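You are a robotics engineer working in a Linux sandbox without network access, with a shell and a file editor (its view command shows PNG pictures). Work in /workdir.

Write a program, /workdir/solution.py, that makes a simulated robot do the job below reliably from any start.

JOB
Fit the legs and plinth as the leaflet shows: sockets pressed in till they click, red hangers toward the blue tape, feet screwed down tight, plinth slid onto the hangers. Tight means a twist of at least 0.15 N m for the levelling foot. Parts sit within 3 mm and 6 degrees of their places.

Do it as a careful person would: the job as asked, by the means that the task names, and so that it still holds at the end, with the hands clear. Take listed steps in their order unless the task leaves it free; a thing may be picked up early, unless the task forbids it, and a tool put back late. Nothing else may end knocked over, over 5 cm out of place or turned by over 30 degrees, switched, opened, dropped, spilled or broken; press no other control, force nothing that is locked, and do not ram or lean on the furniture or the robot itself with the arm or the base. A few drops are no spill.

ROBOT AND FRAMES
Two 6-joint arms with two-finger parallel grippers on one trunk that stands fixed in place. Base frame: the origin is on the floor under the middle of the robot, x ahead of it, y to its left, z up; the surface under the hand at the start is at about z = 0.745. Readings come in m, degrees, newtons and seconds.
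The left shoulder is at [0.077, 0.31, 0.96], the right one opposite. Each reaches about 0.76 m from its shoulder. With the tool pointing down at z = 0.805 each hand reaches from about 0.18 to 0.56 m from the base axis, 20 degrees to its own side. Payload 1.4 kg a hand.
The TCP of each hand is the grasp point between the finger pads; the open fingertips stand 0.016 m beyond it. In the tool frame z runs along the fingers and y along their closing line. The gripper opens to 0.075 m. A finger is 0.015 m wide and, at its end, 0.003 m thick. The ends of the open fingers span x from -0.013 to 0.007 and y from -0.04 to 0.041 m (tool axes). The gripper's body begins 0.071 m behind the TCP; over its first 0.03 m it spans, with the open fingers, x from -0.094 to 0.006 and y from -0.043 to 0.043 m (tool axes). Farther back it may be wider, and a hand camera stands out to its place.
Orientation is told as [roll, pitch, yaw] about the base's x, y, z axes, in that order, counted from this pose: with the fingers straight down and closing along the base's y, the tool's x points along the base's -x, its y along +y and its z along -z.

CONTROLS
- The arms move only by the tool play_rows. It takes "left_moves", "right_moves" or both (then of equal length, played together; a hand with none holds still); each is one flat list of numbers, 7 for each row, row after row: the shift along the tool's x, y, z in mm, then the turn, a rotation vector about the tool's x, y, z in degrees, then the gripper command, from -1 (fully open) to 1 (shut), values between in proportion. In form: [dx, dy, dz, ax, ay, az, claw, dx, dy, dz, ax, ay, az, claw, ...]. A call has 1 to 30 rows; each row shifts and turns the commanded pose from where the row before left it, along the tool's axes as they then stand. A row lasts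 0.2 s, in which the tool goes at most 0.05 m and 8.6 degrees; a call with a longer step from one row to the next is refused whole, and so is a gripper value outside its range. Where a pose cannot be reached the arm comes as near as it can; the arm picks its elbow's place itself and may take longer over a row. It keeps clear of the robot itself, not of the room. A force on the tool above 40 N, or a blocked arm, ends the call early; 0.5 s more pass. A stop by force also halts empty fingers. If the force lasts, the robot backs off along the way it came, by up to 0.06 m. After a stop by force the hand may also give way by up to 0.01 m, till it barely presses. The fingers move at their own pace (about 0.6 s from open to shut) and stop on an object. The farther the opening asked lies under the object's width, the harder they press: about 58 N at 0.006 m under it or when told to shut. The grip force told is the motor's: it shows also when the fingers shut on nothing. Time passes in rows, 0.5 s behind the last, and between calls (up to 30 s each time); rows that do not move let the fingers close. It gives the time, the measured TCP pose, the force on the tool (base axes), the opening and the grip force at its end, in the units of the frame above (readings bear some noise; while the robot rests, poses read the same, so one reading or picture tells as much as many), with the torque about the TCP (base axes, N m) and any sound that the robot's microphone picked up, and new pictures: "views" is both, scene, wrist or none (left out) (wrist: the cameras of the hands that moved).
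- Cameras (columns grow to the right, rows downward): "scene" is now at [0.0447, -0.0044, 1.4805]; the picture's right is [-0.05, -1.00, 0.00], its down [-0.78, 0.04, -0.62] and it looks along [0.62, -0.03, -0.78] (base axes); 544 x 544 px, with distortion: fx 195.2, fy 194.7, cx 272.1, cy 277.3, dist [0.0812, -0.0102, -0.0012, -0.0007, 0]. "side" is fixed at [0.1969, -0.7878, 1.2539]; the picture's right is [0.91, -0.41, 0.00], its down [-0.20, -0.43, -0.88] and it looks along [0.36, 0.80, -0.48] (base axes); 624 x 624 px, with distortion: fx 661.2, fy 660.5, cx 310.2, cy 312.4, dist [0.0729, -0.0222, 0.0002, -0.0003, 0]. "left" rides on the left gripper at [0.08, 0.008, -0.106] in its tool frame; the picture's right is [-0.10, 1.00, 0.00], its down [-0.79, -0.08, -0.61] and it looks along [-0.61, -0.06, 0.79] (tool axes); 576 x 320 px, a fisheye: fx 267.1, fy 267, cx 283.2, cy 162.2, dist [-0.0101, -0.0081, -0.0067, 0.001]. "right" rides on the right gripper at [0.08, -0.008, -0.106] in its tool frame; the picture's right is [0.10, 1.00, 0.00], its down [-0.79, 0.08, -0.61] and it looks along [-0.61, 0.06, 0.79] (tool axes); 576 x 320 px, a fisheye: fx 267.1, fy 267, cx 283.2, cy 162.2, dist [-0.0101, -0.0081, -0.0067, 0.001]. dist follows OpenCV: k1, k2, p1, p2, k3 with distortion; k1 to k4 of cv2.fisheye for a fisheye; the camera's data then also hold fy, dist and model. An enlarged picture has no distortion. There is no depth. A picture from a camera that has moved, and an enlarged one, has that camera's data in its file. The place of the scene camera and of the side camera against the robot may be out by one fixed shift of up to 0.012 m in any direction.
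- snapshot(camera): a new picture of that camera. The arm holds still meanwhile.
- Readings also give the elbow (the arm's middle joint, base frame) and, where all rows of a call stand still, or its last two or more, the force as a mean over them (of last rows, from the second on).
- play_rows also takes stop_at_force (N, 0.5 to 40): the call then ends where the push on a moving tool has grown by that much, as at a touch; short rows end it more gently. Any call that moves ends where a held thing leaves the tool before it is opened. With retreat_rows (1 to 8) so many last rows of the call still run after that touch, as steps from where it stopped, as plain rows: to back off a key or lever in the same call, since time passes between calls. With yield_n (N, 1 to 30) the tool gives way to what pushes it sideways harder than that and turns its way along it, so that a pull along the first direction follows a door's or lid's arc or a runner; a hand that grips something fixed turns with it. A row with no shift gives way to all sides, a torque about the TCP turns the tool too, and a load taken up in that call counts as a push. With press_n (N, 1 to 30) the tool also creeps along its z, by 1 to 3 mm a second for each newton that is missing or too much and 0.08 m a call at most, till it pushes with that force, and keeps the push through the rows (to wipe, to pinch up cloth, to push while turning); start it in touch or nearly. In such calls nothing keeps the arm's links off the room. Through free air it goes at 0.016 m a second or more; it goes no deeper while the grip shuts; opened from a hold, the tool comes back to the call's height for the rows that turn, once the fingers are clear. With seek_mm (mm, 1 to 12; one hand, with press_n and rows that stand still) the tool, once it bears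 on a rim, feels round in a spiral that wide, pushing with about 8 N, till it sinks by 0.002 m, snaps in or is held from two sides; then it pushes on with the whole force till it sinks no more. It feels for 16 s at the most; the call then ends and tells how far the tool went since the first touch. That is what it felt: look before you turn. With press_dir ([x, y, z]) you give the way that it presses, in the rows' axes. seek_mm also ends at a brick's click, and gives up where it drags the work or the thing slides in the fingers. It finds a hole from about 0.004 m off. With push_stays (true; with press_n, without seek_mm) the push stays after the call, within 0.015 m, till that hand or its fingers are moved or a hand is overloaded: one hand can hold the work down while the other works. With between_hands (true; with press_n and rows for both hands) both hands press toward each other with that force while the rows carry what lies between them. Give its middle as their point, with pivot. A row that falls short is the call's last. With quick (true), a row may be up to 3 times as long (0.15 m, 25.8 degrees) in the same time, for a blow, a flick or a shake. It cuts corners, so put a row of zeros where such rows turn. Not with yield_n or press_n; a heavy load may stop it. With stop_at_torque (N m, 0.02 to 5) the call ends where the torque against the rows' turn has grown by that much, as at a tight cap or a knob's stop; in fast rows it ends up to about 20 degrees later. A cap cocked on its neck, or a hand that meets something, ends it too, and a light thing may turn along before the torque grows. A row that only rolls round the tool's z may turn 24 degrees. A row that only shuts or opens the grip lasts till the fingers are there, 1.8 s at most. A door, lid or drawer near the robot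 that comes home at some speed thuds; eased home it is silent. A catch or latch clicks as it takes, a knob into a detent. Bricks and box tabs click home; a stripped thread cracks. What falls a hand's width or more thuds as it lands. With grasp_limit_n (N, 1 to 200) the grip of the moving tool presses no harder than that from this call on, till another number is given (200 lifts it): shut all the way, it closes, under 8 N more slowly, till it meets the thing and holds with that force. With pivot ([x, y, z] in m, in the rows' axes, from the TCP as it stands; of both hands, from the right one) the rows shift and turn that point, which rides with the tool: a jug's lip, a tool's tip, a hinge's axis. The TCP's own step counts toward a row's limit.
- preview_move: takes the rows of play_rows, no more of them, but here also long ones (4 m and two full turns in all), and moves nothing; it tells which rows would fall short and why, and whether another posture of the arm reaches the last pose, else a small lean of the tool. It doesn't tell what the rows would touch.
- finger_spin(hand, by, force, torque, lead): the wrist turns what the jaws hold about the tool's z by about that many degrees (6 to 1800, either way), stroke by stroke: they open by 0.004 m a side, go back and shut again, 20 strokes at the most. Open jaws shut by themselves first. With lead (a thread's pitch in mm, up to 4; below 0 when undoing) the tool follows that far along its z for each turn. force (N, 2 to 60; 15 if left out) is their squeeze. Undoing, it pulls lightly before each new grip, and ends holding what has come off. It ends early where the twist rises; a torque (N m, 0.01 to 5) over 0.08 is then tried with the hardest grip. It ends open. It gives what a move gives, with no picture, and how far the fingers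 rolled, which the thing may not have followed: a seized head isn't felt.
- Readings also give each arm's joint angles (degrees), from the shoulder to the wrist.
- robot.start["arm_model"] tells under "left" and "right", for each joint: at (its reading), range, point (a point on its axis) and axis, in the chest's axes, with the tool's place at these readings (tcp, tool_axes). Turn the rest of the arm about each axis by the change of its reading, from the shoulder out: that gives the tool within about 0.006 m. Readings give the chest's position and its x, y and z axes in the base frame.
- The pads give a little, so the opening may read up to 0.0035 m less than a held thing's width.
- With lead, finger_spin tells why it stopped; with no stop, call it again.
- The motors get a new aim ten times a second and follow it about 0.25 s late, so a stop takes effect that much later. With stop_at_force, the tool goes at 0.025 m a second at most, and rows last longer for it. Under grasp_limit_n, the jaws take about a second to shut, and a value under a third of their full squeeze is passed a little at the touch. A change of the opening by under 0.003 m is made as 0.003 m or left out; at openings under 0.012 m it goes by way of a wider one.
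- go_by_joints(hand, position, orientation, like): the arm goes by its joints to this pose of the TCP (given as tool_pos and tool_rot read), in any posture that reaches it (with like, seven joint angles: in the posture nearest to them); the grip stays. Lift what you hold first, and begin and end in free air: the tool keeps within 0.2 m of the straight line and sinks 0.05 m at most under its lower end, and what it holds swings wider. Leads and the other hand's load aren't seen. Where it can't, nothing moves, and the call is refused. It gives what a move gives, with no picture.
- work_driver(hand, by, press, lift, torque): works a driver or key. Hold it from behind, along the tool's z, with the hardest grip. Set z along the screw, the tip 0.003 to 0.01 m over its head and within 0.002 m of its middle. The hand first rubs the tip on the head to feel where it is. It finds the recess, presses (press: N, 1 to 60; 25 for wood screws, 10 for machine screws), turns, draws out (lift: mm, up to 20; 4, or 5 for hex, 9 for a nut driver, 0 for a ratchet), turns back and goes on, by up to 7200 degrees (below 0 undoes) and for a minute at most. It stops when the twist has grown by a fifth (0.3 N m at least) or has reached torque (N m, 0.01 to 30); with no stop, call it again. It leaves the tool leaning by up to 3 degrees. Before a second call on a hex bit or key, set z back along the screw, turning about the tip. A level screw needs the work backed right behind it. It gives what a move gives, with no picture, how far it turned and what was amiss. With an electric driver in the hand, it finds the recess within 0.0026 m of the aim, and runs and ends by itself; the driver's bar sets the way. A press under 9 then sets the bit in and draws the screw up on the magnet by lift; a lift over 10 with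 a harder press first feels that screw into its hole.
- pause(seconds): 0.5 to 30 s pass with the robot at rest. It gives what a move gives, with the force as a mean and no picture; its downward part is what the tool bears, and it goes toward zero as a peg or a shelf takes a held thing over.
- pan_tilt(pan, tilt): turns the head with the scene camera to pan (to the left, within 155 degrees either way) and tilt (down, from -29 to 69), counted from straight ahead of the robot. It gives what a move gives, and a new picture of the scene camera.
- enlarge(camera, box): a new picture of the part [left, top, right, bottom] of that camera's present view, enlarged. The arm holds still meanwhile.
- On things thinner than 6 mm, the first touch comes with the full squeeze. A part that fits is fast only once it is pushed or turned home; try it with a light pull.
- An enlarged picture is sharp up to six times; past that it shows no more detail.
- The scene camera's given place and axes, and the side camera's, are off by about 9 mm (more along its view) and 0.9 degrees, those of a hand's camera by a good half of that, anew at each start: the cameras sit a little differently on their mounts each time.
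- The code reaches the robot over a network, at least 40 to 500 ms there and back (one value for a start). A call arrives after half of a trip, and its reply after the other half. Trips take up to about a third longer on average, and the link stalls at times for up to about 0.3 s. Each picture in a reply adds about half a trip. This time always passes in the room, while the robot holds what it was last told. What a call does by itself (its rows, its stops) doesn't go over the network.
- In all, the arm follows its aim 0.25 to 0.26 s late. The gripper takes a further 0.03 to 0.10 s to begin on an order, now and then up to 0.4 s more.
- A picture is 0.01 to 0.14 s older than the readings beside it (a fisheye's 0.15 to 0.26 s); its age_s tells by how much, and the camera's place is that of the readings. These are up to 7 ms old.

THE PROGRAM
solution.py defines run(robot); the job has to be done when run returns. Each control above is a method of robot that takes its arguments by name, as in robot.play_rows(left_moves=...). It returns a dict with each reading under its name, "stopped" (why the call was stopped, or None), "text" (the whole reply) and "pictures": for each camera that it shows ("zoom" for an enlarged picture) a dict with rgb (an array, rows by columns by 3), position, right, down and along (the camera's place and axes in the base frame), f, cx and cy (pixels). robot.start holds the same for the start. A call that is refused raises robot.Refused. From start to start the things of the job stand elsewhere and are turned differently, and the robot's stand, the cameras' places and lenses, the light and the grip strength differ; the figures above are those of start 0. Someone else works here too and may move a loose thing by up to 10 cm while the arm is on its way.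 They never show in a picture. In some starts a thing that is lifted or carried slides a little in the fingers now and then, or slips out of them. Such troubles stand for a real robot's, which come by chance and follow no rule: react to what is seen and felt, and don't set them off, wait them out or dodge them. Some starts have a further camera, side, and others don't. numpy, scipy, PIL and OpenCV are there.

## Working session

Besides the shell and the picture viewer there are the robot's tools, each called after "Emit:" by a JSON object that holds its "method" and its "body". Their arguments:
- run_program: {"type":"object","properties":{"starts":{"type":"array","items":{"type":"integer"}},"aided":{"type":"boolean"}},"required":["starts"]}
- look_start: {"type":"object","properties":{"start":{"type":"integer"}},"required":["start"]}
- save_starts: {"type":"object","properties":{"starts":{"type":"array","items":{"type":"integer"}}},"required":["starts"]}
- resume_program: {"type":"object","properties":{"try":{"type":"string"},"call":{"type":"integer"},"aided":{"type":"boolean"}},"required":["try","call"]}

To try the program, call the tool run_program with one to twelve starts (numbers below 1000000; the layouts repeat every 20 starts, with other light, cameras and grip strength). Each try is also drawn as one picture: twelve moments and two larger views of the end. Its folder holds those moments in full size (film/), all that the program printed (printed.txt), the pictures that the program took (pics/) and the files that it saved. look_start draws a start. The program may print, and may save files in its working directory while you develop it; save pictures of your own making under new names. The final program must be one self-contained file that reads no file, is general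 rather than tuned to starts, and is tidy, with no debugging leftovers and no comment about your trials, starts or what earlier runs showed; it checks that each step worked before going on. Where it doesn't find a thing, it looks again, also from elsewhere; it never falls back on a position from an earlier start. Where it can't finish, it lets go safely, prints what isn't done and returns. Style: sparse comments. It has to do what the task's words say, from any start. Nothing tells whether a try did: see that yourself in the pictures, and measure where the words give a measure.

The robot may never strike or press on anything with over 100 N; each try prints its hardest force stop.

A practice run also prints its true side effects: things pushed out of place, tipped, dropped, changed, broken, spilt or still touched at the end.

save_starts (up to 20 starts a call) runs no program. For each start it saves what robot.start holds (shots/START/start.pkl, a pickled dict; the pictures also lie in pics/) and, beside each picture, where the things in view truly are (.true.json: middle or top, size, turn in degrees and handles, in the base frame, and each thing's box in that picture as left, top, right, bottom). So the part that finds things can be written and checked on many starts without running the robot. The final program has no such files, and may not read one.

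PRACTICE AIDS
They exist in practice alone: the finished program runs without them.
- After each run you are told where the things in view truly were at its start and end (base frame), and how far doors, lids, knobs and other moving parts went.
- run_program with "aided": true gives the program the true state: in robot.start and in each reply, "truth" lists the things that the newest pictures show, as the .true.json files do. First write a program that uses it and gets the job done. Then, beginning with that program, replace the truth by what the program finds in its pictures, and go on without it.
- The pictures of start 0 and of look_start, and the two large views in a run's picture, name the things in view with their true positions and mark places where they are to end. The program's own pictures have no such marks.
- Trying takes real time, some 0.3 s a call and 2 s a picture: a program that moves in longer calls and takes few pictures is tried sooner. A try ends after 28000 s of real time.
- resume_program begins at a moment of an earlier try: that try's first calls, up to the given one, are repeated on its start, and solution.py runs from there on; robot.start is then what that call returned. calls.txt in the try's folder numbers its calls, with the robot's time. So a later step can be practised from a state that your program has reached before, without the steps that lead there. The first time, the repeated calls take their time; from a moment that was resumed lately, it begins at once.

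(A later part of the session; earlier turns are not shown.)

```bash
cd /workdir && cat src/g_plan.py
```

```text
# ---------------------------------------------------------------- choosing grips and ways

PAD = shift(1.5 * MM, 0, 10 * MM)
PLAY = 13 * MM
# Where the pads meet each part (mm), the yaw of their closing line, the width there (mm) and a cost.
CONTACTS = {
    SOCKET: [((0, 0, 13.5), 0, 34.5, 0), ((0, 0, 2), 0, 50, 8)],
    POST: [((0, 0, 48), 0, 26, 0), ((0, 0, 64), 0, 26, 1), ((0, 0, 32), 0, 26, 1), ((0, 0, 15), 0, 26, 2),
           ((4, 0, 70), 0, 26, 7), ((4, 0, 8), 0, 26, 7)],
    HANGER: [((0, 0, 12), 90, 34.9, 0), ((0, 0, 12), -90, 34.9, 0), ((0, 7.7, 12), 0, 50.2, 2), ((0, 7.7, 12), 180, 50.2, 2)],
    FOOT: [((0, 0, 22), 0, 42.4, 0)],
    PLINTH: [((x, 8, 72), yaw, 16, abs(x) / 25) for x in (0, 25, -25, 50, -50) for yaw in (0, 180)],
}
MARGINS = {TRAY: 0, BOARD: 0, TRUNK: 0, LEAFLET: 8 * MM}
MAT = (0.016, 0.0)
REGRIP, GRAZING = 7.0, 100.0


class Bulk:
    """Things as boxes, to tell how much room they leave."""

    def __init__(self, things, margin=None):
        self.boxes = []
        for thing in things:
            grow = MARGINS.get(thing.kind, 1.5 * MM if thing.place else 3 * MM) if margin is None else margin
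            for centre, half, radius in thing.kind.boxes:
                T = thing.T @ pose(None, centre)
                self.boxes.append((T, half, radius, grow, np.abs(T[:3, :3]) @ (half + [radius, radius, 0]) + grow))

    def gap(self, P, radii=0.0, reach=10 * MM, over=None):
        """The least gap, up to `reach`, that each set of balls leaves. With `over`, all lower than that is left out."""
        flat, radii = P.reshape(-1, 3), np.broadcast_to(radii, P.shape[:-1]).ravel()
        gaps = np.full(len(flat), float(reach)) if over is not None else np.minimum(flat[:, 2] - TABLE_Z - radii, reach)
        for T, half, radius, grow, extent in self.boxes:
            if over is not None and T[2, 3] + extent[2] < over:
                continue
            near = np.nonzero(np.abs(flat[:, 1] - T[1, 3]) < extent[1] + reach + radii)[0]
            near = near[(np.abs(flat[near] - T[:3, 3]) < extent + reach + radii[near, None]).all(1)]
            x, y, z = (np.abs((flat[near] - T[:3, 3]) @ T[:3, :3]) - half).T
            side = np.hypot(np.maximum(x, 0), np.maximum(y, 0)) + np.minimum(np.maximum(x, y), 0) - radius
            apart = np.hypot(np.maximum(side, 0), np.maximum(z, 0)) + np.minimum(np.maximum(side, z), 0)
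            gaps[near] = np.minimum(gaps[near], apart - grow - radii[near])
        return gaps.reshape(P.shape[:-1]).min(-1)

    def room(self, tools, balls, reach=10 * MM):
        """The gap that the hand leaves at each tool pose."""
        tools = np.asarray(tools)
        return self.gap(balls[..., :3] @ np.swapaxes(tools[..., :3, :3], -1, -2) + tools[..., None, :3, 3], balls[..., 3], reach)


def freedom(arm, tools, away=0.0):
    """Roughly the degrees that the arm has left to its nearest limit."""
    tools = np.array(tools)
    tools[..., :3, 3] += away - arm.errors[12:15] * MM
    q = joints(arm.hand, tools) - arm.errors[:6]
    return np.minimum(slack(q), (q[..., 2] - 28) / 1.6)


def strain(arm, tools, away=0.0):
    """The cost of the arm's posture at each tool pose, and a step away from it."""
    free = np.minimum(freedom(arm, tools), freedom(arm, tools, away))
    lean = np.degrees(np.arccos(np.clip(-np.asarray(tools)[..., 2, 2], -1, 1)))
    cost = (lean / 22)**2 + (np.maximum(0, 20 - free) / 7)**2 + 6 * np.maximum(0, 3 - free)
    return np.where((free > 1) & (lean < 72), cost, np.inf)


def crowding(gap):
    return np.where(gap > -2.5 * MM, (np.maximum(0, 8 * MM - gap) / (4 * MM))**2 + GRAZING * (gap < 0.8 * MM), np.inf)


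def lifted(arm, T, z=None):
    """T at the height z, drawn in and leaned as far as the elbow and the wrist demand."""
    T = T if z is None else raised(T, z - T[2, 3])
    for _ in range(15):
        q = joints(arm.hand, T) - arm.errors[:6]
        inward = unit([0.06 - T[0, 3], 0.3 * SIDE[arm.hand] - T[1, 3], 0])
        T = nudged(T, np.r_[inward * 6 * MM * (q[2] < 36), np.cross(UP, inward) * 0.03 * (q[3] > 84)])
    return T


class Grips:
    """Tool poses in a part's axes, each with the turns that make no difference to the part."""

    def __init__(self, kind, arms, rows=None):
        if rows is None:
            own = Bulk([Thing(kind, shift(z=1))], 0)
            rows = [(shift(*np.array(point) * MM) @ rot("z", yaw) @ rot("y", tilt) @ DOWN @ inv(PAD), width * MM, cost)
                    for point, yaw, width, cost in CONTACTS[kind] for tilt in np.arange(-180, 180, 7.5)]
            rows = [r for r in rows if own.room(raised(r[0], 1), hand_balls("left", r[1], r[1] + PLAY)) > 1 * MM]
        self.kind, self.arms = kind, arms
        self.tools = kind.same @ np.array([r[0] for r in rows])[:, None]
        self.widths, self.costs = np.array([r[1:] for r in rows]).T
        self.dislike = np.zeros((len(arms),) + self.tools.shape[:2])
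        self.balls = {arm: np.array([hand_balls(arm.hand, w, w + PLAY) for w in self.widths]) for arm in arms}

    def strains(self, arm, T, fitting):
        tools = T @ self.tools
        cost = strain(arm, tools, T[:3, :3] @ WAITING[self.kind][:3, 3] if fitting else UP * 0.03) + self.costs[:, None]
        if fitting:
            sight = np.degrees(np.arccos(np.clip(0.61 * tools[..., 2, 0] - 0.79 * tools[..., 2, 2], -1, 1)))
            cost = 2 * cost + (np.maximum(0, sight - 55) / 8)**2
        if fitting and self.kind is SOCKET:
            wrist = tools[..., :2, 3] + tools[..., :2, :3] @ [-0.044, 0, -0.22]
            cost += (np.linalg.norm(wrist - T[:2, 3], axis=-1) / 0.05)**2
        if fitting and self.kind is FOOT:
            cost += (8 / np.maximum(np.isfinite(cost).sum(1, keepdims=True), 0.5))**2
        return np.where(cost < 40, cost, np.inf)

    def rate(self, T, bulk, fitting=False):
        """The cost of holding the part at T, by arm, grip and turn."""
        costs = np.array([self.strains(arm, T, fitting) for arm in self.arms]) + self.dislike
        for arm, cost in zip(self.arms, costs):
            grip, spin = np.nonzero(np.isfinite(cost))
            if len(grip):
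                cost[grip, spin] += crowding(bulk.room(T @ self.tools[grip, spin], self.balls[arm][grip]))
        return costs


class Move:
    """Take the thing, its pose being counted as `start`, with the tool at G in its axes, and bring it to `goal`."""

    def __init__(self, cost, arm=None, thing=None, start=None, G=None, width=None, goal=None, last=True):
        self.cost, self.arm, self.thing, self.start = cost, arm, thing, start
        self.G, self.width, self.goal, self.last = G, width, goal, last


def cheapest(moves):
    return min(moves, key=lambda m: m.cost, default=Move(np.inf))


class Planner:
    def __init__(self, scene, arms):
        self.scene, self.arms = scene, arms
        self.grips = {kind: Grips(kind, arms) for kind in PARTS}
        self.dice = np.random.default_rng(0)

    def bulk(self, *without):
        trunk = Thing(TRUNK, shift(*np.mean([arm.errors[12:15] for arm in self.arms], 0) * MM))
        return Bulk([thing for thing in self.scene.things if thing not in without] + [trunk])

    def vary(self, amount):
        """Shuffles the costs of the grips, so that what has just failed is not planned again."""
        for grips in self.grips.values():
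            arms, tools, spins = grips.dislike.shape
            grips.dislike = amount * (self.dice.random((arms, 1, 1)) + self.dice.random((arms, tools, 1)) + self.dice.random((arms, 1, spins)))

    def spots(self, kind, turns, bulk, keep_clear=None, far_too=False):
        """Level, roomy poses to put a part down at, with a cost. With keep_clear, away from the floor and from that."""
        scene, found = self.scene, []
        grid = [(x, y, 0) for x in np.arange(-0.125, 0.13, 0.03) for y in np.arange(-0.48, 0.481, 0.03)]
        grid = apply(scene.tray.T, [p for p in grid if abs(p[0] - MAT[0]) > 0.15 or abs(p[1] - MAT[1]) > 0.165])
        if keep_clear is None:
            grid = np.r_[grid, apply(scene.board.T, [(x * MM, y * MM, 0) for x in (-20, 0, 20) for y in (-85, -50, -12, 30, 70)])]
        grid[:, 2] = scene.ground(grid)
        tall = bulk.gap(grid[:, None] + UP * 0.025, 0, 0.1, over=0.78)
        far = [np.hypot(grid[:, 0] - 0.06, grid[:, 1] - 0.3 * SIDE[arm.hand]) for arm in self.arms]
        left, right = (np.maximum(np.abs(d - 0.35) - 0.06, 0) / 0.04 for d in far)
        outer = [np.abs(d - 0.47) / 0.02 for d in far] if far_too else []
        for R in turns:
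            R = moved(R, -apply(R, kind.shape.middle))
            R = raised(R, -apply(R, kind.shape.corners)[:, 2].min())
            P = apply(R, kind.shape.points[::5])
            under = P[P[:, 2] < 6 * MM] * [1, 1, 0]
            rim = grid[:, None] + under + unit(under) * 10 * MM
            fine = np.ptp(scene.ground(rim.reshape(-1, 3)).reshape(len(grid), -1), axis=1) == 0
            for z in set(grid[fine, 2]):
                here = fine & (grid[:, 2] == z)
                fine[here] = bulk.gap(grid[here, None] + P, 0, 12 * MM, over=z + 3 * MM) > 9 * MM
            if keep_clear is not None and fine.any():
                fine[fine] = keep_clear.gap(grid[fine, None] + P, 0, 0.04, over=0) > 0.035
            cost = np.where(fine, (0.1 - tall) / 0.025, np.inf)
            chosen = set()
            for ease in (left + right, 2 * left, 2 * right):
                first = np.argmin(cost + ease)
                chosen |= {first, np.argmin(cost + ease + 9 * (np.linalg.norm(grid - grid[first], axis=1) < 0.06))}
            chosen |= {np.argmin(cost + ease) for ease in outer}
            found += [(moved(R, grid[i]), cost[i] / 2) for i in sorted(chosen) if fine[i]]
        return found

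    def route(self, thing, goals, bulk, fitting, turns=()):
        """The first move of the cheapest way to one of the goals, perhaps by way of putting the thing down."""
        grips = self.grips[thing.kind]
        start = grips.rate(thing.T, bulk)
        if not goals or not np.isfinite(start).any():
            return Move(np.inf)
        stops = goals + self.spots(thing.kind, turns, bulk, far_too=len(turns) > 12) if turns else goals
        rates = [grips.rate(T, bulk, fitting and i < len(goals)) for i, (T, _) in enumerate(stops)]
        holding, extra = np.array([r.min(-1) for r in rates]), np.array([cost for _, cost in stops])
        ending = np.arange(len(stops)) < len(goals)
        onward = np.where(ending, extra, np.inf)
        for _ in range(3):
            in_hand = (holding + onward[:, None, None]).min(0)
            onward = np.where(ending, extra, (holding + in_hand).min((1, 2)) + extra + REGRIP * (1 + (thing.kind is FOOT)))
        total = start.min(-1) + holding + onward[:, None, None]
        stop, arm, grip = np.unravel_index(total.argmin(), total.shape)
        taken, put = start[arm, grip].argmin(), rates[stop][arm, grip].argmin()
        G = grips.tools[grip, put]
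        return Move(total.min(), self.arms[arm], thing, thing.T @ grips.tools[grip, taken] @ inv(G), G, grips.widths[grip],
                    stops[stop][0], ending[stop])

    def intruders(self, kind, T, margin):
        """The loose things that lie where a thing of this kind is to be."""
        bulk = Bulk([Thing(kind, T)], margin)
        return [thing for thing in self.scene.loose if bulk.gap(apply(thing.T, thing.kind.shape.points), over=0) < 0]

    def out_of_the_way(self, thing, *boards):
        kind, bulk = thing.kind, self.bulk(thing)
        keep_clear = Bulk([Thing(BOARD, T) for T in (self.scene.board.T, *boards)] + [thing], 10 * MM)
        for rests in (kind.rests[:1], kind.rests):
            goals = self.spots(kind, [T for rest in rests for T in kind.lying(rest, 30)], bulk, keep_clear)
            move = self.route(thing, goals, bulk, False)
            if move.cost < GRAZING:
                break
        move.last = False
        return move

    def towards(self, place, begun=None):
        """The next move that brings a part to the place, or clears the way for one."""
        kind, seat = place.kind, self.scene.board.T @ place.T
        things = [thing for thing in self.scene.loose if thing.kind is kind]
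        for thing in self.intruders(kind, seat, 6 * MM):
            if thing.kind is not kind or len(things) > 1:
                return self.out_of_the_way(thing)
        best = cheapest(self.route(thing, [(seat, 0)], self.bulk(thing), True) for thing in things)
        things.sort(key=lambda t: self.grips[kind].rate(t.T, self.bulk(t)).min() + 3 * (t.T[2, 2] < 0.9) - 9 * (t is begun))
        for rests, enough in ((kind.rests[:1], REGRIP + 5), (kind.rests, np.inf)):
            turns = [T for rest in rests for T in kind.lying(rest, 15 if len(kind.same) > 2 and len(rests) == 1 else 30)]
            for thing in things:
                if best.cost < enough:
                    return best
                move = self.route(thing, [(seat, 0)], self.bulk(thing), True, turns)
                best = cheapest([best, move])
                if move.cost < GRAZING:
                    return best
        return best if best.cost < GRAZING or not things else cheapest([best, self.make_room(things, seat)])

    def make_room(self, things, seat):
        """Moves a neighbour that keeps the hand from the parts or from their place."""
        wanted = []
        for T, thing in [(seat, None)] + [(thing.T, thing) for thing in things]:
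            def rate(*without):
                return self.grips[things[0].kind].rate(T, self.bulk(thing, *without), thing is None).min()

            now, alone = min(rate(), 50), rate(*self.scene.loose)
            for other in self.scene.loose:
                apart = size(other.middle - T[:3, 3])
                if other is not thing and apart < 0.22 and alone < now - 3:
                    wanted.append((min(rate(other), 50) - now + 10 * apart, other))
        for _, other in sorted(wanted, key=lambda w: w[0]):
            move = self.out_of_the_way(other)
            if move.cost < GRAZING:
                return move
        return Move(np.inf)

    def hold_for(self, thing, *poses, fitting=False):
        """The best grip on a fitted thing, good also with the floor at each of the given poses."""
        grips = self.grips[thing.kind]
        cost = grips.rate(thing.T, self.bulk(thing), fitting)
        for T in poses:
            cost += [grips.strains(arm, T @ thing.place.at, False) for arm in self.arms]
        arm, grip, spin = np.unravel_index(cost.argmin(), cost.shape)
        return Move(cost.min(), self.arms[arm], thing, thing.T, grips.tools[grip, spin], grips.widths[grip])

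    def better_board(self):
        """Poses of the floor at which the rest of the work is much easier than now, the best first."""
        scene, now = self.scene, self.scene.board.T
        todo = [p for p in scene.places if not p.done and p.kind in (SOCKET, FOOT, PLINTH)]

        def effort(B):
            return sum(min(60, *(self.grips[p.kind].strains(arm, B @ p.T, True).min() for arm in self.arms)) * max(1, p.tries) for p in todo)

        present, found = effort(now), []
        fixed, rim = Bulk([scene.tray, scene.leaflet]), BOARD.shape.points[:170] - UP * 0.012
        for dx, dy, yaw in itertools.product(np.arange(-0.1, 0.03, 0.02), np.arange(-0.04, 0.05, 0.02), range(-30, 31, 10)):
            B = moved(now, [dx, dy, 0]) @ rot("z", yaw)
            price = 8 + math.hypot(dx, dy) / 0.03 + abs(yaw) / 8
            on_mat = np.abs(apply(inv(scene.tray.T), B[:3, 3])[:2] - MAT).max() < 0.085
            if on_mat and price + len(todo) < present and fixed.gap(apply(B, rim), over=TRAY_Z + 3 * MM) > 6 * MM:
                found.append((effort(B) + price, B))
        log("  board effort", present, min([cost for cost, _ in found], default=0))  #DBG
        return [B for cost, B in sorted(found, key=lambda f: f[0])[:12] if cost < present]

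    def way(self, arm, start, goal, balls, bulk):
        """Tool poses that lead to the goal clear of everything: up, across by the joints and down, or else a way round."""
        ends = np.array([start, goal])
        room, free = np.minimum(bulk.room(ends, balls), 7 * MM), min(freedom(arm, ends).min() - 2, 0)

        def lack(tools, slope=0.08, most=11 * MM):
            apart = np.linalg.norm(np.array(tools)[:, None, :3, 3] - ends[:, :3, 3], axis=-1)
            wanted = np.minimum((room - 3 * MM + slope * apart).min(1), most)
            return max((wanted - bulk.room(tools, balls, most)).max(), (free - freedom(arm, tools).min()) * 3 * MM, 0)

        ways = []
        for z in np.arange(ends[:, 2, 3].min(), 1.06, 0.02):
            a, b = (lifted(arm, T, z) if z > T[2, 3] + 1e-6 else T for T in ends)
            across = swing(arm.hand, a, b, 6)
            tools = line(start, a, 25 * MM) + across + line(b, goal, 20 * MM)
            ways.append((lack(tools), round(lack([a] + across, 0.4, 18 * MM), 3), z, tools))
            if not any(ways[-1][:2]):
                break
        short, _, _, tools = min(ways)
        if short > 2 * MM:
            round_about = self.detour(arm, start, goal, lambda A, B: not lack(swing(arm.hand, A, B, 3)))
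            log("  detour", short / MM, len(round_about))  #DBG
            if round_about:
                return [T for A, B in zip(round_about, round_about[1:]) for T in swing(arm.hand, A, B, 3)]
        if short > 12 * MM:
            raise Trouble("there is no clear way for the hand")
        return tools

    def detour(self, arm, start, goal, clear):
        """Poses from start to goal with clear swings between them: two random trees are grown till they meet."""
        trees = [[(joints(arm.hand, T), [T])] for T in (start, goal)]
        a, b = trees[0][0][0], trees[1][0][0]
        for i in range(1500):
            own, other = trees[i % 2], trees[1 - i % 2]
            aim = a + (b - a) * self.dice.random() + self.dice.normal(0, 18, 6)
            q, path = min(own, key=lambda node: size(node[0] - aim))
            q = q + unit(aim - q) * self.dice.uniform(3, 20)
            path = path + [links(arm.hand, q)[6]]
            if clear(*path[-2:]):
                own.append((q, path))
                rest = min(other, key=lambda node: size(node[0] - q))[1]
                if clear(path[-1], rest[-1]):
                    path = rest + path[::-1] if i % 2 else path + rest[::-1]
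                    for k in range(len(path) - 2, 0, -1):
                        if clear(path[k - 1], path[k + 1]):
                            del path[k]
                    return path
        return []

    def stroke(self, foot):
        """The arm, the grip and the span of yaw (degrees) that turn a foot the farthest clockwise in one go."""
        grips, bulk, best = self.grips[FOOT], self.bulk(foot), (0, None, None, 0)
        T = pose(None, foot.T[:3, 3])
        for arm, costs in zip(self.arms, grips.rate(T, bulk)):
            for tools, cost in zip(grips.tools, costs):
                for first in np.nonzero(np.isfinite(cost))[0]:
                    run = cost[first - np.arange(11)]
                    worth = np.arange(11) / (4 + np.maximum.accumulate(run))
                    if worth.max() > best[0]:
                        best = worth.max(), arm, tools[first], 15 * worth.argmax()
        return best[1:]
```

```bash
cd /workdir && cat src/f_scene.py src/e_kinds.py
```

```text
# ---------------------------------------------------------------- what is where on the bench

BENCH = (0.14, 0.9, -0.68, 0.68)
LEANING = [rot("y", tilt) for tilt in (18, 36, 56, 74, 125, 150)]


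def mosaic(plain, tiles):
    """The scene camera's enlarged pictures joined into one that looks straight down, 1 mm to a pixel."""
    x0, x1, y0, y1 = BENCH
    eye = plain["position"]
    xs, ys = np.arange(x1, x0, -MM, dtype=np.float32), np.arange(y1, y0, -MM, dtype=np.float32)
    P = np.stack(np.broadcast_arrays(xs[:, None], ys, np.float32(TRAY_Z)), -1)
    total, weights = np.zeros(P.shape, np.float32), np.full(P.shape[:2] + (1,), 1e-6, np.float32)
    coarse = P[::12, ::12].reshape(-1, 3)
    tint = sample(np.float32(plain["rgb"]), pixels(plain, apply(inv(camera_pose(plain)), coarse))[None])[0]
    for tile in tiles:
        view = View(tile, camera_pose(tile))
        u = view.project(coarse)
        shared = view.inside(u)
        if shared.sum() < 10:
            continue
        gain = np.median((tint[shared] + 5) / (sample(cv2.blur(view.rgb, (5, 5)), u[shared][None])[0] + 5), axis=0)
        u = view.project(P)
        weight = np.clip(np.minimum(u, view.limit - u).min(-1, keepdims=True) / 30, 0, 1).astype(np.float32)**2
        total += sample(view.rgb, u) * gain * weight
        weights += weight
    pic = {"rgb": total / weights, "f": (eye[2] - TRAY_Z) / MM, "cx": (y1 - eye[1]) / MM, "cy": (x1 - eye[0]) / MM}
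    return View(pic, pose(np.array([[0, -1, 0], [-1, 0, 0], [0, 0, -1]]), eye))


def colours(rgb):
    """Masks of the colours that matter, with the floor and the leaflet taken as white."""
    rgb = cv2.GaussianBlur(rgb, (0, 0), 1.0)
    middle = rgb[::4, 300:-300:4].reshape(-1, 3)
    white = np.median(middle[middle[:, 2] >= np.percentile(middle[:, 2], 90)], axis=0)
    r, g, b = np.moveaxis(rgb / white + 0.04, 2, 0)
    most, least = np.maximum(np.maximum(r, g), b), np.minimum(np.minimum(r, g), b)
    wood = np.median((b / r)[(b < 0.8 * r) & (r > 0.3)])
    green, red = (g > 1.06 * r) & (g > 1.03 * b), (r > 1.4 * g) & (r - g > 3 * (g - b))
    grey = cv2.morphologyEx(np.uint8((b > (wood + 0.06) * r) & (b < 1.3 * r) & (most < 0.62) & ~green), cv2.MORPH_OPEN, np.ones((2, 2)))
    grey = (grey > 0) | (cv2.morphologyEx(grey, cv2.MORPH_CLOSE, np.ones((15, 15))) > 0) & (b < (wood - 0.05) * r) & ~red
    return {"white": (least > 0.86 * most) & (most > 0.6), "grey": grey, "red": red, "green": green, "blue": (b > 1.4 * r) & (b > 1.15 * g)}


def silhouette(shape, T, view):
    """The rows and columns of the pixels that a shape covers."""
    outlines = [np.round(view.project(apply(T, corners))).astype(np.int32) for corners in shape.boxes]
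    low = np.min([o.min(0) for o in outlines], 0)
    patch = np.zeros(np.max([o.max(0) for o in outlines], 0)[::-1] - low[::-1] + 1, np.uint8)
    for o in outlines:
        cv2.fillConvexPoly(patch, cv2.convexHull(o - low), 1)
    rows, columns = np.nonzero(patch)
    return np.clip(rows + low[1], 0, view.limit[1]), np.clip(columns + low[0], 0, view.limit[0])


def blobs(mask, least):
    """The pixels (column, row) of each connected patch, the largest first."""
    _, labels, stats, _ = cv2.connectedComponentsWithStats(mask.astype(np.uint8))
    order = [i for i in np.argsort(-stats[:, cv2.CC_STAT_AREA]) if i and stats[i, cv2.CC_STAT_AREA] >= least]
    return [np.argwhere(labels == i)[:, ::-1] for i in order[:6]]


def heading(P):
    x, y = np.linalg.svd(P[:, :2] - P[:, :2].mean(0), full_matrices=False)[2][0]
    return math.degrees(math.atan2(y, x))


def tilts(kind, T, degrees=14):
    c = apply(T, kind.shape.middle) / MM
    return [about(rot(axis, side * degrees), c) @ T for axis in "xy" for side in (1, -1)]


def deeper(guesses, view, step, steps=(0, -1, 1)):
    """Each guess also nearer to the camera and farther from it."""
    return [moved(T, unit(T[:3, 3] - view.T[:3, 3]) * step * i) for T in guesses for i in steps]


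def right_way_round(kind, T, view, blockers):
    """Tells a post's brass end from its plain one, and the plinth's clip side from its front, by colour."""
    def tint(F, points, way):
        P = apply(F, np.array(points) * MM)
        P = P[view.inside(view.project(P)) & ~covered(P, view.T, blockers)]
        if len(P) > 5 and unit(view.T[:3, 3] - P.mean(0)) @ F[:3, :3] @ way > 0.2:
            return sample(view.rgb, view.project(P)[None])[0].T + 8
        return None

    if kind not in (POST, PLINTH):
        return T
    other = T @ (about(rot("y", 180), (0, 0, 39)) if kind is POST else about(rot("z", 180), (0, 8, 0)))
    votes = 0
    for F, vote in ((T, 1), (other, -1)):
        if kind is POST:
            ring = tint(F, np.c_[circle(9.4, n=16), np.full(16, 78)], UP)
            if ring is not None:
                votes += vote if np.percentile(ring[0] / ring[2], 60) > 1.4 else -vote
        else:
            clips, face = (tint(F, list(itertools.product(xs, [y], range(27, 48, 4))), [0, -1, 0])
                           for xs, y in (((-99, -95, -75, -71, 71, 75, 95, 99), -8.3), ((-50, -40, 40, 50), 0)))
            if clips is not None and face is not None:
                votes += vote if np.percentile(clips[1] / clips[0], 40) < np.median(face[1] / face[0]) - 0.07 else -vote
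    return other if votes < 0 else T


def off_axis(kind, T, seat, view):
    """How far a part is from its seat. Its distance from the camera is uncertain, so it is slid toward the seat's axis."""
    middle = apply(T, kind.shape.middle)
    ray, miss = unit(middle - view.T[:3, 3]), middle - apply(seat, kind.shape.middle)
    return miss - ray * np.clip(ray[:2] @ miss[:2] / (ray[:2] @ ray[:2] + 0.03), -5 * MM, 5 * MM)


class Scene:
    def __init__(self, robot):
        self.robot, self.fix, self.places = robot, np.eye(4), places()
        self.board = self.tray = self.leaflet = None
        self.loose = []

    @property
    def fitted(self):
        return [place.thing for place in self.places if place.thing]

    @property
    def things(self):
        return self.loose + self.fitted + [t for t in (self.board, self.tray, self.leaflet) if t]

    def move_board(self, T):
        self.board.T = moved(level(T), UP * (BOARD_Z - T[2, 3]))
        for thing in self.fitted:
            thing.T = self.board.T @ thing.place.at

    def assembly(self, without=None):
        """The floor with all that is fitted to it, as one shape."""
        whole = Shape(0)
        whole.add(BOARD.shape, np.eye(4))
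        for thing in self.fitted:
            if thing is not without:
                whole.add(thing.kind.shape, thing.place.at)
        return whole.done()

    def ground(self, P):
        z = np.full(len(P), TABLE_Z)
        for thing, half, top in ((self.tray, (0.151, 0.416), TRAY_Z), (self.board, (0.129, 0.115), BOARD_Z)):
            if thing:
                z[(np.abs(apply(inv(thing.T), P)[:, :2]) < half).all(1)] = top
        return z

    def grounded(self, shape, T, way=-UP):
        """T moved along `way` till the shape touches what lies under it."""
        for _ in range(2):
            P = apply(T, shape.corners)
            T = moved(T, way * (P[:, 2] - self.ground(P)).min() / -way[2])
        return T

    def settled(self, kind, T):
        """T turned into the nearest way of lying flat, if that is near."""
        ups = np.array([(rest @ same)[2, :3] for rest in kind.rests for same in kind.same]) @ T[:3, :3].T
        up = ups[ups[:, 2].argmax()]
        if angle(up, UP) > 9:
            return T
        upright = pose(turn(unit(np.cross(up, UP)) * math.radians(angle(up, UP))))
        return self.grounded(kind.shape, about(upright, apply(T, kind.shape.middle) / MM) @ T)

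    def overview(self):
        plain = self.robot.snapshot(camera="scene")["pictures"]["scene"]
        area = BENCH if self.tray is None else (self.tray.T[0, 3] - 0.24, min(BENCH[1], self.tray.T[0, 3] + 0.33),
                                                self.tray.T[1, 3] - 0.6, self.tray.T[1, 3] + 0.6)
        u = pixels(plain, apply(inv(camera_pose(plain)), list(itertools.product(area[:2], area[2:], (TABLE_Z, 0.84)))))
        low, span, side = u.min(0), np.ptp(u, axis=0), 0.56 * plain["f"]
        counts = np.ceil(span / (0.92 * side)).astype(int)
        tiles = []
        for index in np.ndindex(*counts):
            middle = np.clip(low + span * (np.array(index) + 0.5) / counts, side / 2, np.array(plain["rgb"].shape[1::-1]) - side / 2)
            box = [int(b) for b in (*(middle - side / 2), *(middle + side / 2))]
            tiles.append(self.robot.enlarge(camera="scene", box=box)["pictures"]["zoom"])
        return mosaic(plain, tiles)

    def survey(self):
        """Finds everything anew. The arms have to be out of the way."""
        self.view = view = self.overview()
        given, view.T = view.T, self.fix @ view.T
        masks = self.masks = colours(view.rgb)
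        self.find_board(view, masks["blue"])
        if self.tray is None:
            self.find_tray(view)
            self.fix = view.T @ inv(given)
            self.find_board(view, masks["blue"])
            self.find_leaflet(view, masks["white"])
        self.check_places(view)
        self.find_parts(view)

    def find_board(self, view, blue):
        guesses = [self.board.T] if self.board else []
        for tape in blobs(blue, 700)[:2]:
            P = view.on_plane(tape, BOARD_Z)
            guesses += [pose(rot("z", heading(P) + back), P.mean(0)) @ shift(y=-0.1146) for back in (0, 180)]
        found = Fit(None)
        if guesses:
            found = search(self.assembly(), deeper(guesses, view, 12 * MM), [view], spread([20, 20, 8], [0.3, 0.3, 3]), (), 0.02, 6)
        if not found.good(0.55):
            raise Trouble("the floor is not to be seen")
        self.board = self.board or Thing(BOARD, found.T)
        self.move_board(moved(found.T, (view.T[:3, 3] - found.T[:3, 3]) * (BOARD_Z - found.T[2, 3]) / (view.T[2, 3] - found.T[2, 3])))
        self.board_fit = found

    def find_tray(self, view):
        """The tray is large and level, so it also shows how the scene camera truly stands."""
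        view.T = raised(view.T, BOARD_Z - self.board_fit.T[2, 3])
        guesses = [pose(rot("z", yaw), [*self.board.T[:2, 3], TRAY_Z]) for yaw in np.arange(-8, 8.1, 0.8)]
        blockers = [self.board.blocker(8 * MM)]
        found = search(TRAY.shape, guesses, [view], spread(20, 1.5), blockers, 0.13, 5)
        found = fit(TRAY.shape, found.T, [view], spread(20, 1.5), blockers)
        if not found.good(0.4):
            raise Trouble("the tray is not to be seen")
        self.tray = Thing(TRAY, pose(level(found.T), [*found.T[:2, 3], TRAY_Z]))
        view.T = self.tray.T @ inv(found.T) @ view.T
        self.tray_fit = found

    def find_leaflet(self, view, white):
        white[silhouette(BOARD.shape, self.board.T, view)] = False
        sheet = np.zeros(white.shape, np.uint8)
        for blob in blobs(cv2.morphologyEx(np.uint8(white), cv2.MORPH_OPEN, np.ones((4, 4))), 1500):
            x, y, _ = apply(inv(self.tray.T), view.on_plane(blob.mean(0), TRAY_Z))
            if x > 0.16 and abs(y) < 0.32:
                sheet[blob[:, 1], blob[:, 0]] = 1
        cv2.fillConvexPoly(sheet, cv2.convexHull(np.argwhere(sheet)[:, ::-1].astype(np.int32).reshape(-1, 1, 2)), 1)
        pic = {"rgb": np.repeat(sheet[..., None] * 200, 3, 2), "f": view.f, "cx": view.centre[0], "cy": view.centre[1]}
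        P = view.on_plane(np.argwhere(sheet)[::20, ::-1], TABLE_Z)
        low = P[P[:, 0] < P[:, 0].min() + 0.09]
        guesses = [pose(rot("z", yaw) @ rot("y", -60), [P[:, 0].min() + 0.01, (low[:, 1].min() + low[:, 1].max()) / 2, TABLE_Z])
                   for yaw in range(-12, 13)]
        outline, prior = [View(pic, view.T)], spread([20, 20, 0.5], [0.1, 0.3, 3])
        found = search(LEAFLET.shape, guesses, outline, prior, (), 0.04, 6)
        found = fit(LEAFLET.shape, found.T, outline, prior, reaches=(24, 16, 12, 8, 4, 3))
        self.leaflet = Thing(LEAFLET, found.T)
        self.leaflet_fit = found

    def check_places(self, view):
        """Gives up the places whose parts have gone from them, and takes on parts that have been left at theirs."""
        for place in reversed(self.places):
            if place.thing and not any(other.thing and other.base is place for other in self.places):
                blockers = [thing.blocker() for thing in self.fitted if thing is not place.thing]
                found = search(place.kind.shape, [place.thing.T], [view], spread(3, 2), blockers, 5 * MM)
                log("  still", place.kind.name, found.support, found.count)  #DBG
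                if found.count > 40 and found.support < 0.45:
                    place.clear()
        for place in self.places:
            if place.tries and not place.thing and (place.base is None or place.base.thing):
                kind, seat = place.kind, self.board.T @ place.T
                guesses = [raised(seat, z) for z in np.linspace(0, TOUCH[kind], 12)]
                found = search(kind.shape, guesses, [view], spread(1.5, 2), [thing.blocker() for thing in self.fitted], 2 * MM)
                miss = off_axis(kind, found.T, seat, view)
                colour = self.masks[kind.colour][silhouette(kind.shape, found.T, view)].mean()
                log("  left?", kind.name, found.support, found.count, miss / MM, colour)  #DBG
                if found.good(0.72, 40) and size(miss[:2]) < 3 * MM and miss[2] < TOUCH[kind] - 1 * MM and colour > 0.4:
                    place.fill(Thing(kind, found.T), miss[2])
        self.move_board(self.board.T)

    def agreement(self, kind, T, view, free):
        """How well a part at T covers its colour, and no more."""
        mask, patch = self.masks[kind.colour], silhouette(kind.shape, T, view)
        if not free[patch].any():
            return 0.0
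        window = tuple(slice(max(0, i.min() - 6), i.max() + 7) for i in patch)
        inside = np.zeros(mask[window].shape, np.uint8)
        inside[patch[0] - window[0].start, patch[1] - window[1].start] = 1
        band = cv2.dilate(inside, np.ones((11, 11))) > cv2.dilate(inside, np.ones((3, 3)))
        return mask[patch][free[patch]].mean() * min(1, 2.5 * free[patch].mean()) * (1 - (mask & free)[window][band].mean())

    def examine(self, kind, T, view, free, blockers):
        """Fits a part near T that lies on the bench, perhaps tilted on an edge."""
        prior, best = spread([10, 10, 1], 6), Fit(T)
        for start in [T] + tilts(kind, T):
            for reaches in ((6, 4, 3), (3, 2, 2)):
                start = self.grounded(kind.shape, start, unit(apply(start, kind.shape.middle) - view.T[:3, 3]))
                if reaches[0] > 3:
                    start = slide(kind.shape, start, view, blockers, 8)[1]
                found = fit(kind.shape, start, [view], prior, blockers, reaches=reaches)
                start = right_way_round(kind, found.T, view, blockers)
            found.merit = found.support * (found.count > 24) * self.agreement(kind, found.T, view, free)**0.5
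            best = max(best, found, key=lambda f: f.merit)
            if not 0.4 < best.merit < 0.9:
                break
        return best

    def sightings(self, kind, view, free, rests, blockers):
        """Fits of a part, lying in one of the given ways, wherever its colour shows."""
        mask = cv2.morphologyEx(np.uint8(self.masks[kind.colour] & free), cv2.MORPH_OPEN, np.ones((3, 3) if kind is HANGER else (9, 9)))
        if kind is PLINTH:
            groups = [(blob.mean(0), [rot("z", heading(view.on_plane(blob, TRAY_Z)) + d) @ rest
                                      for d in np.arange(-12, 13, 1.5) for rest in rests]) for blob in blobs(mask, 1500)]
        else:
            turns = [T for rest in rests for T in kind.lying(rest, 15)]
            dense = cv2.blur(np.float32(mask), (18, 18))[::20, ::20] > (0.25 if kind is HANGER else 0.45)
            groups = [(cell[::-1] * 20, turns) for cell in np.argwhere(dense)]
        slid = []
        for u, turns in groups[::-1][:150]:
            way, tries = unit(view.rays(u)), []
            for T in turns:
                T = self.grounded(kind.shape, moved(T, view.on_plane(u, 0.78) - apply(T, kind.shape.middle)), way)
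                tries.append(slide(kind.shape, T, view, blockers[-1:], 30 if kind is PLINTH else 14))
            slid += [(score * self.agreement(kind, T, view, free), T) for score, T in sorted(tries, key=lambda s: -s[0])[:5]]
        chosen = []
        for _, T in sorted(slid, key=lambda s: -s[0]):
            gaps = [size(apply(T, kind.shape.middle) - apply(other, kind.shape.middle)) for other in chosen]
            if len(chosen) < 4 + 4 * self.missing(kind) and np.sum(np.less(gaps, 15 * MM)) < 3:
                chosen.append(T)
        return [self.examine(kind, T, view, free, blockers) for T in chosen]

    def find_parts(self, view):
        rows, columns = np.indices(view.rgb.shape[:2], np.float32)
        x, y, _ = np.moveaxis(apply(inv(self.tray.T), view.on_plane(np.stack([columns, rows], -1), TRAY_Z)), 2, 0)
        free = (x > -0.2) & (x < 0.36) & (np.abs(y) < 0.58) & (cv2.erode(view.rgb.max(2), np.ones((9, 9))) > 0)
        free[silhouette(LEAFLET.shape, self.leaflet.T @ shift(x=0.1), view)] = False
        for thing in self.fitted:
            free[silhouette(thing.kind.shape, thing.T, view)] = False
        before, self.loose = self.loose, []
        for stage, least in (("as before", 0.76), ("as usual", 0.76), ("lying", 0.76), ("any way", 0.5)):
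            late = stage in ("lying", "any way")
            blockers = [thing.blocker() for thing in (self.loose + self.fitted if late else []) + [self.leaflet]]
            found = []
            for kind in (k for k in PARTS if self.missing(k)):
                if stage == "as before":
                    fits = [self.examine(kind, thing.T, view, free, blockers) for thing in before if thing.kind is kind]
                else:
                    rests = {"as usual": kind.rests[:1], "lying": kind.rests, "any way": kind.rests + LEANING}[stage]
                    fits = self.sightings(kind, view, free, rests, blockers)
                found += [(kind, f) for f in fits]
            for kind, f in sorted(found, key=lambda c: -c[1].merit * c[1].count**0.1):
                merit = f.support * self.agreement(kind, f.T, view, free)**0.5
                if self.missing(kind) and f.count > 24 and merit > least:
                    self.loose.append(Thing(kind, f.T))
                    self.loose[-1].info = (stage, f.support, merit)
                    free[silhouette(kind.shape, f.T, view)] = False
        self.free = free

    def missing(self, kind):
        return kind.number - sum(thing.kind is kind for thing in self.things)


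# ---------------------------------------------------------------- the kinds of things

def about(T, point):
    """The turn T made about a point (mm) instead of the origin."""
    p = np.array(point) * MM
    return pose(None, p) @ T @ pose(None, -p)


class Kind:
    """bulk: boxes x0, x1, y0, y1, z0, z1, rounded upright edges (mm). rests: how it can lie, the usual way first.
    same: turns that leave it as it is."""

    def __init__(self, name, shape, bulk, number=1, colour=None, rests=(), same=(np.eye(4),)):
        self.name, self.shape, self.number, self.colour = name, shape, number, colour
        self.rests, self.same = list(rests), np.array(same)
        bulk = np.array(bulk, float) * MM
        self.boxes = [(np.mean(b[:6].reshape(3, 2), 1), np.diff(b[:6].reshape(3, 2))[:, 0] / 2 - [b[6], b[6], 0], b[6])
                      for b in bulk]

    def lying(self, rest, step):
        """All the different ways of lying as `rest` does, at yaw steps of about `step` degrees."""
        upright = abs(rest[2, 2]) > 0.99
        period = 360 / len(self.same) if upright and self.same[-1][2, 2] > 0 else 360
        return [rot("z", yaw) @ rest for yaw in np.arange(0, period, step)]


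def spun(n):
    return [rot("z", 360 * i / n) for i in range(n)]


SOCKET = Kind("socket", socket_shape(), [(-25, 25, -25, 25, -10, 3.9, 0), (-17.25, 17.25, -17.25, 17.25, 0, 25.8, 0)], 4, "grey",
              [np.eye(4), rot("y", 109.5), rot("y", 180)], spun(4))
POST = Kind("post", post_shape(), [(-13, 13, -13, 13, 0, 78, 0)], 4, "grey",
            [np.eye(4), rot("y", 90), rot("y", 180)], spun(4))
HANGER = Kind("hanger", hanger_shape(), [(-17.45, 17.45, -17.45, 17.45, 0, 16, 0), (-13.8, 13.8, 17, 32.8, 0, 16, 0)], 2, "red",
              [np.eye(4), rot("y", 90), rot("x", 90), rot("x", -90)], [np.eye(4), about(rot("y", 180), (0, 0, 8))])
FOOT = Kind("foot", foot_shape(), [(-21.2, 21.2, -21.2, 21.2, 14, 28.8, 21.2), (-7.5, 7.5, -7.5, 7.5, 0, 14, 7.5)], 4, "grey",
            [np.eye(4), rot("y", 45), rot("y", 90), rot("y", 180)], spun(24))
PLINTH = Kind("plinth", plinth_shape(), [(-134, 134, 0, 16, 0, 88, 0), (67, 103, -8.3, 0, 22, 50, 0), (-103, -67, -8.3, 0, 22, 50, 0)],
              1, "green", [np.eye(4), rot("x", 90), rot("x", -90)])
PARTS = (SOCKET, POST, HANGER, FOOT, PLINTH)
BOARD = Kind("floor", board_shape(), [(-134, 134, -120, 120, -20, 0, 0)])
TRAY = tray_shape()
TRAY = Kind("tray", TRAY, [(*np.c_[c.min(0), c.max(0)].ravel() / MM, 0) for c in TRAY.boxes])
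LEAFLET = Kind("leaflet", leaflet_shape(), [(0, 300, -210, 210, -5, 0, 0)])
TRUNK = Kind("trunk", None, [(-200, 168, -600, 600, 0, 875, 0), (-6, 138, 231, 375, 0, 1020, 72), (-6, 138, -375, -231, 0, 1020, 72)])
# How high over its seat each part first touches, and where it waits while the place is looked at.
TOUCH = {SOCKET: 10 * MM, POST: 21.9 * MM, HANGER: 56.1 * MM, FOOT: 14.8 * MM, PLINTH: 19.5 * MM}
WAITING = {kind: shift(0, 14 * MM, z + 12 * MM) if kind is PLINTH else shift(z=z + 25 * MM) for kind, z in TOUCH.items()}


def nearest_alike(kind, T, like):
    """Of the poses that are all one to the part at T, that nearest to `like`."""
    if kind is FOOT:
        axis = np.cross(like[:3, 2], T[:3, 2])
        return pose(turn(unit(axis) * math.radians(angle(like[:3, 2], T[:3, 2]))) @ like[:3, :3], T[:3, 3])
    return max(T @ kind.same, key=lambda F: np.trace(F[:3, :3] @ like[:3, :3].T))


class Thing:
    def __init__(self, kind, T):
        self.kind, self.T, self.place, self.checked = kind, T, None, False

    @property
    def middle(self):
        return apply(self.T, self.kind.shape.middle)

    def blocker(self, grow=0.5 * MM):
        return self.kind.shape.solids, self.T, grow


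class Place:
    """Where a part belongs (T) and where it has got to (at), in the floor's axes, and what it goes onto."""

    def __init__(self, kind, seat, z, base=None):
        self.kind, self.T, self.base = kind, shift(*np.r_[seat, z] * MM), base
        self.thing, self.at, self.done, self.tries = None, self.T, False, 0

    @property
    def height(self):
        return self.at[2, 3] - self.T[2, 3]

    def fill(self, thing, height):
        self.thing, self.at, thing.place = thing, raised(self.T, max(0, height)), self

    def clear(self):
        self.thing.place = None
        self.thing, self.at, self.done = None, self.T, False


def places():
    sockets = [Place(SOCKET, seat, 0) for seat in SEATS]
    posts = [Place(POST, seat, 3.9, socket) for seat, socket in zip(SEATS, sockets)]
    hangers = [Place(HANGER, seat, 25.8, post) for seat, post in zip(SEATS[:2], posts)]
    feet = [Place(FOOT, seat, 67.1, post) for seat, post in zip(SEATS, posts)]
    return sockets + posts + hangers + feet + [Place(PLINTH, (0, 85.35), 0)]
```

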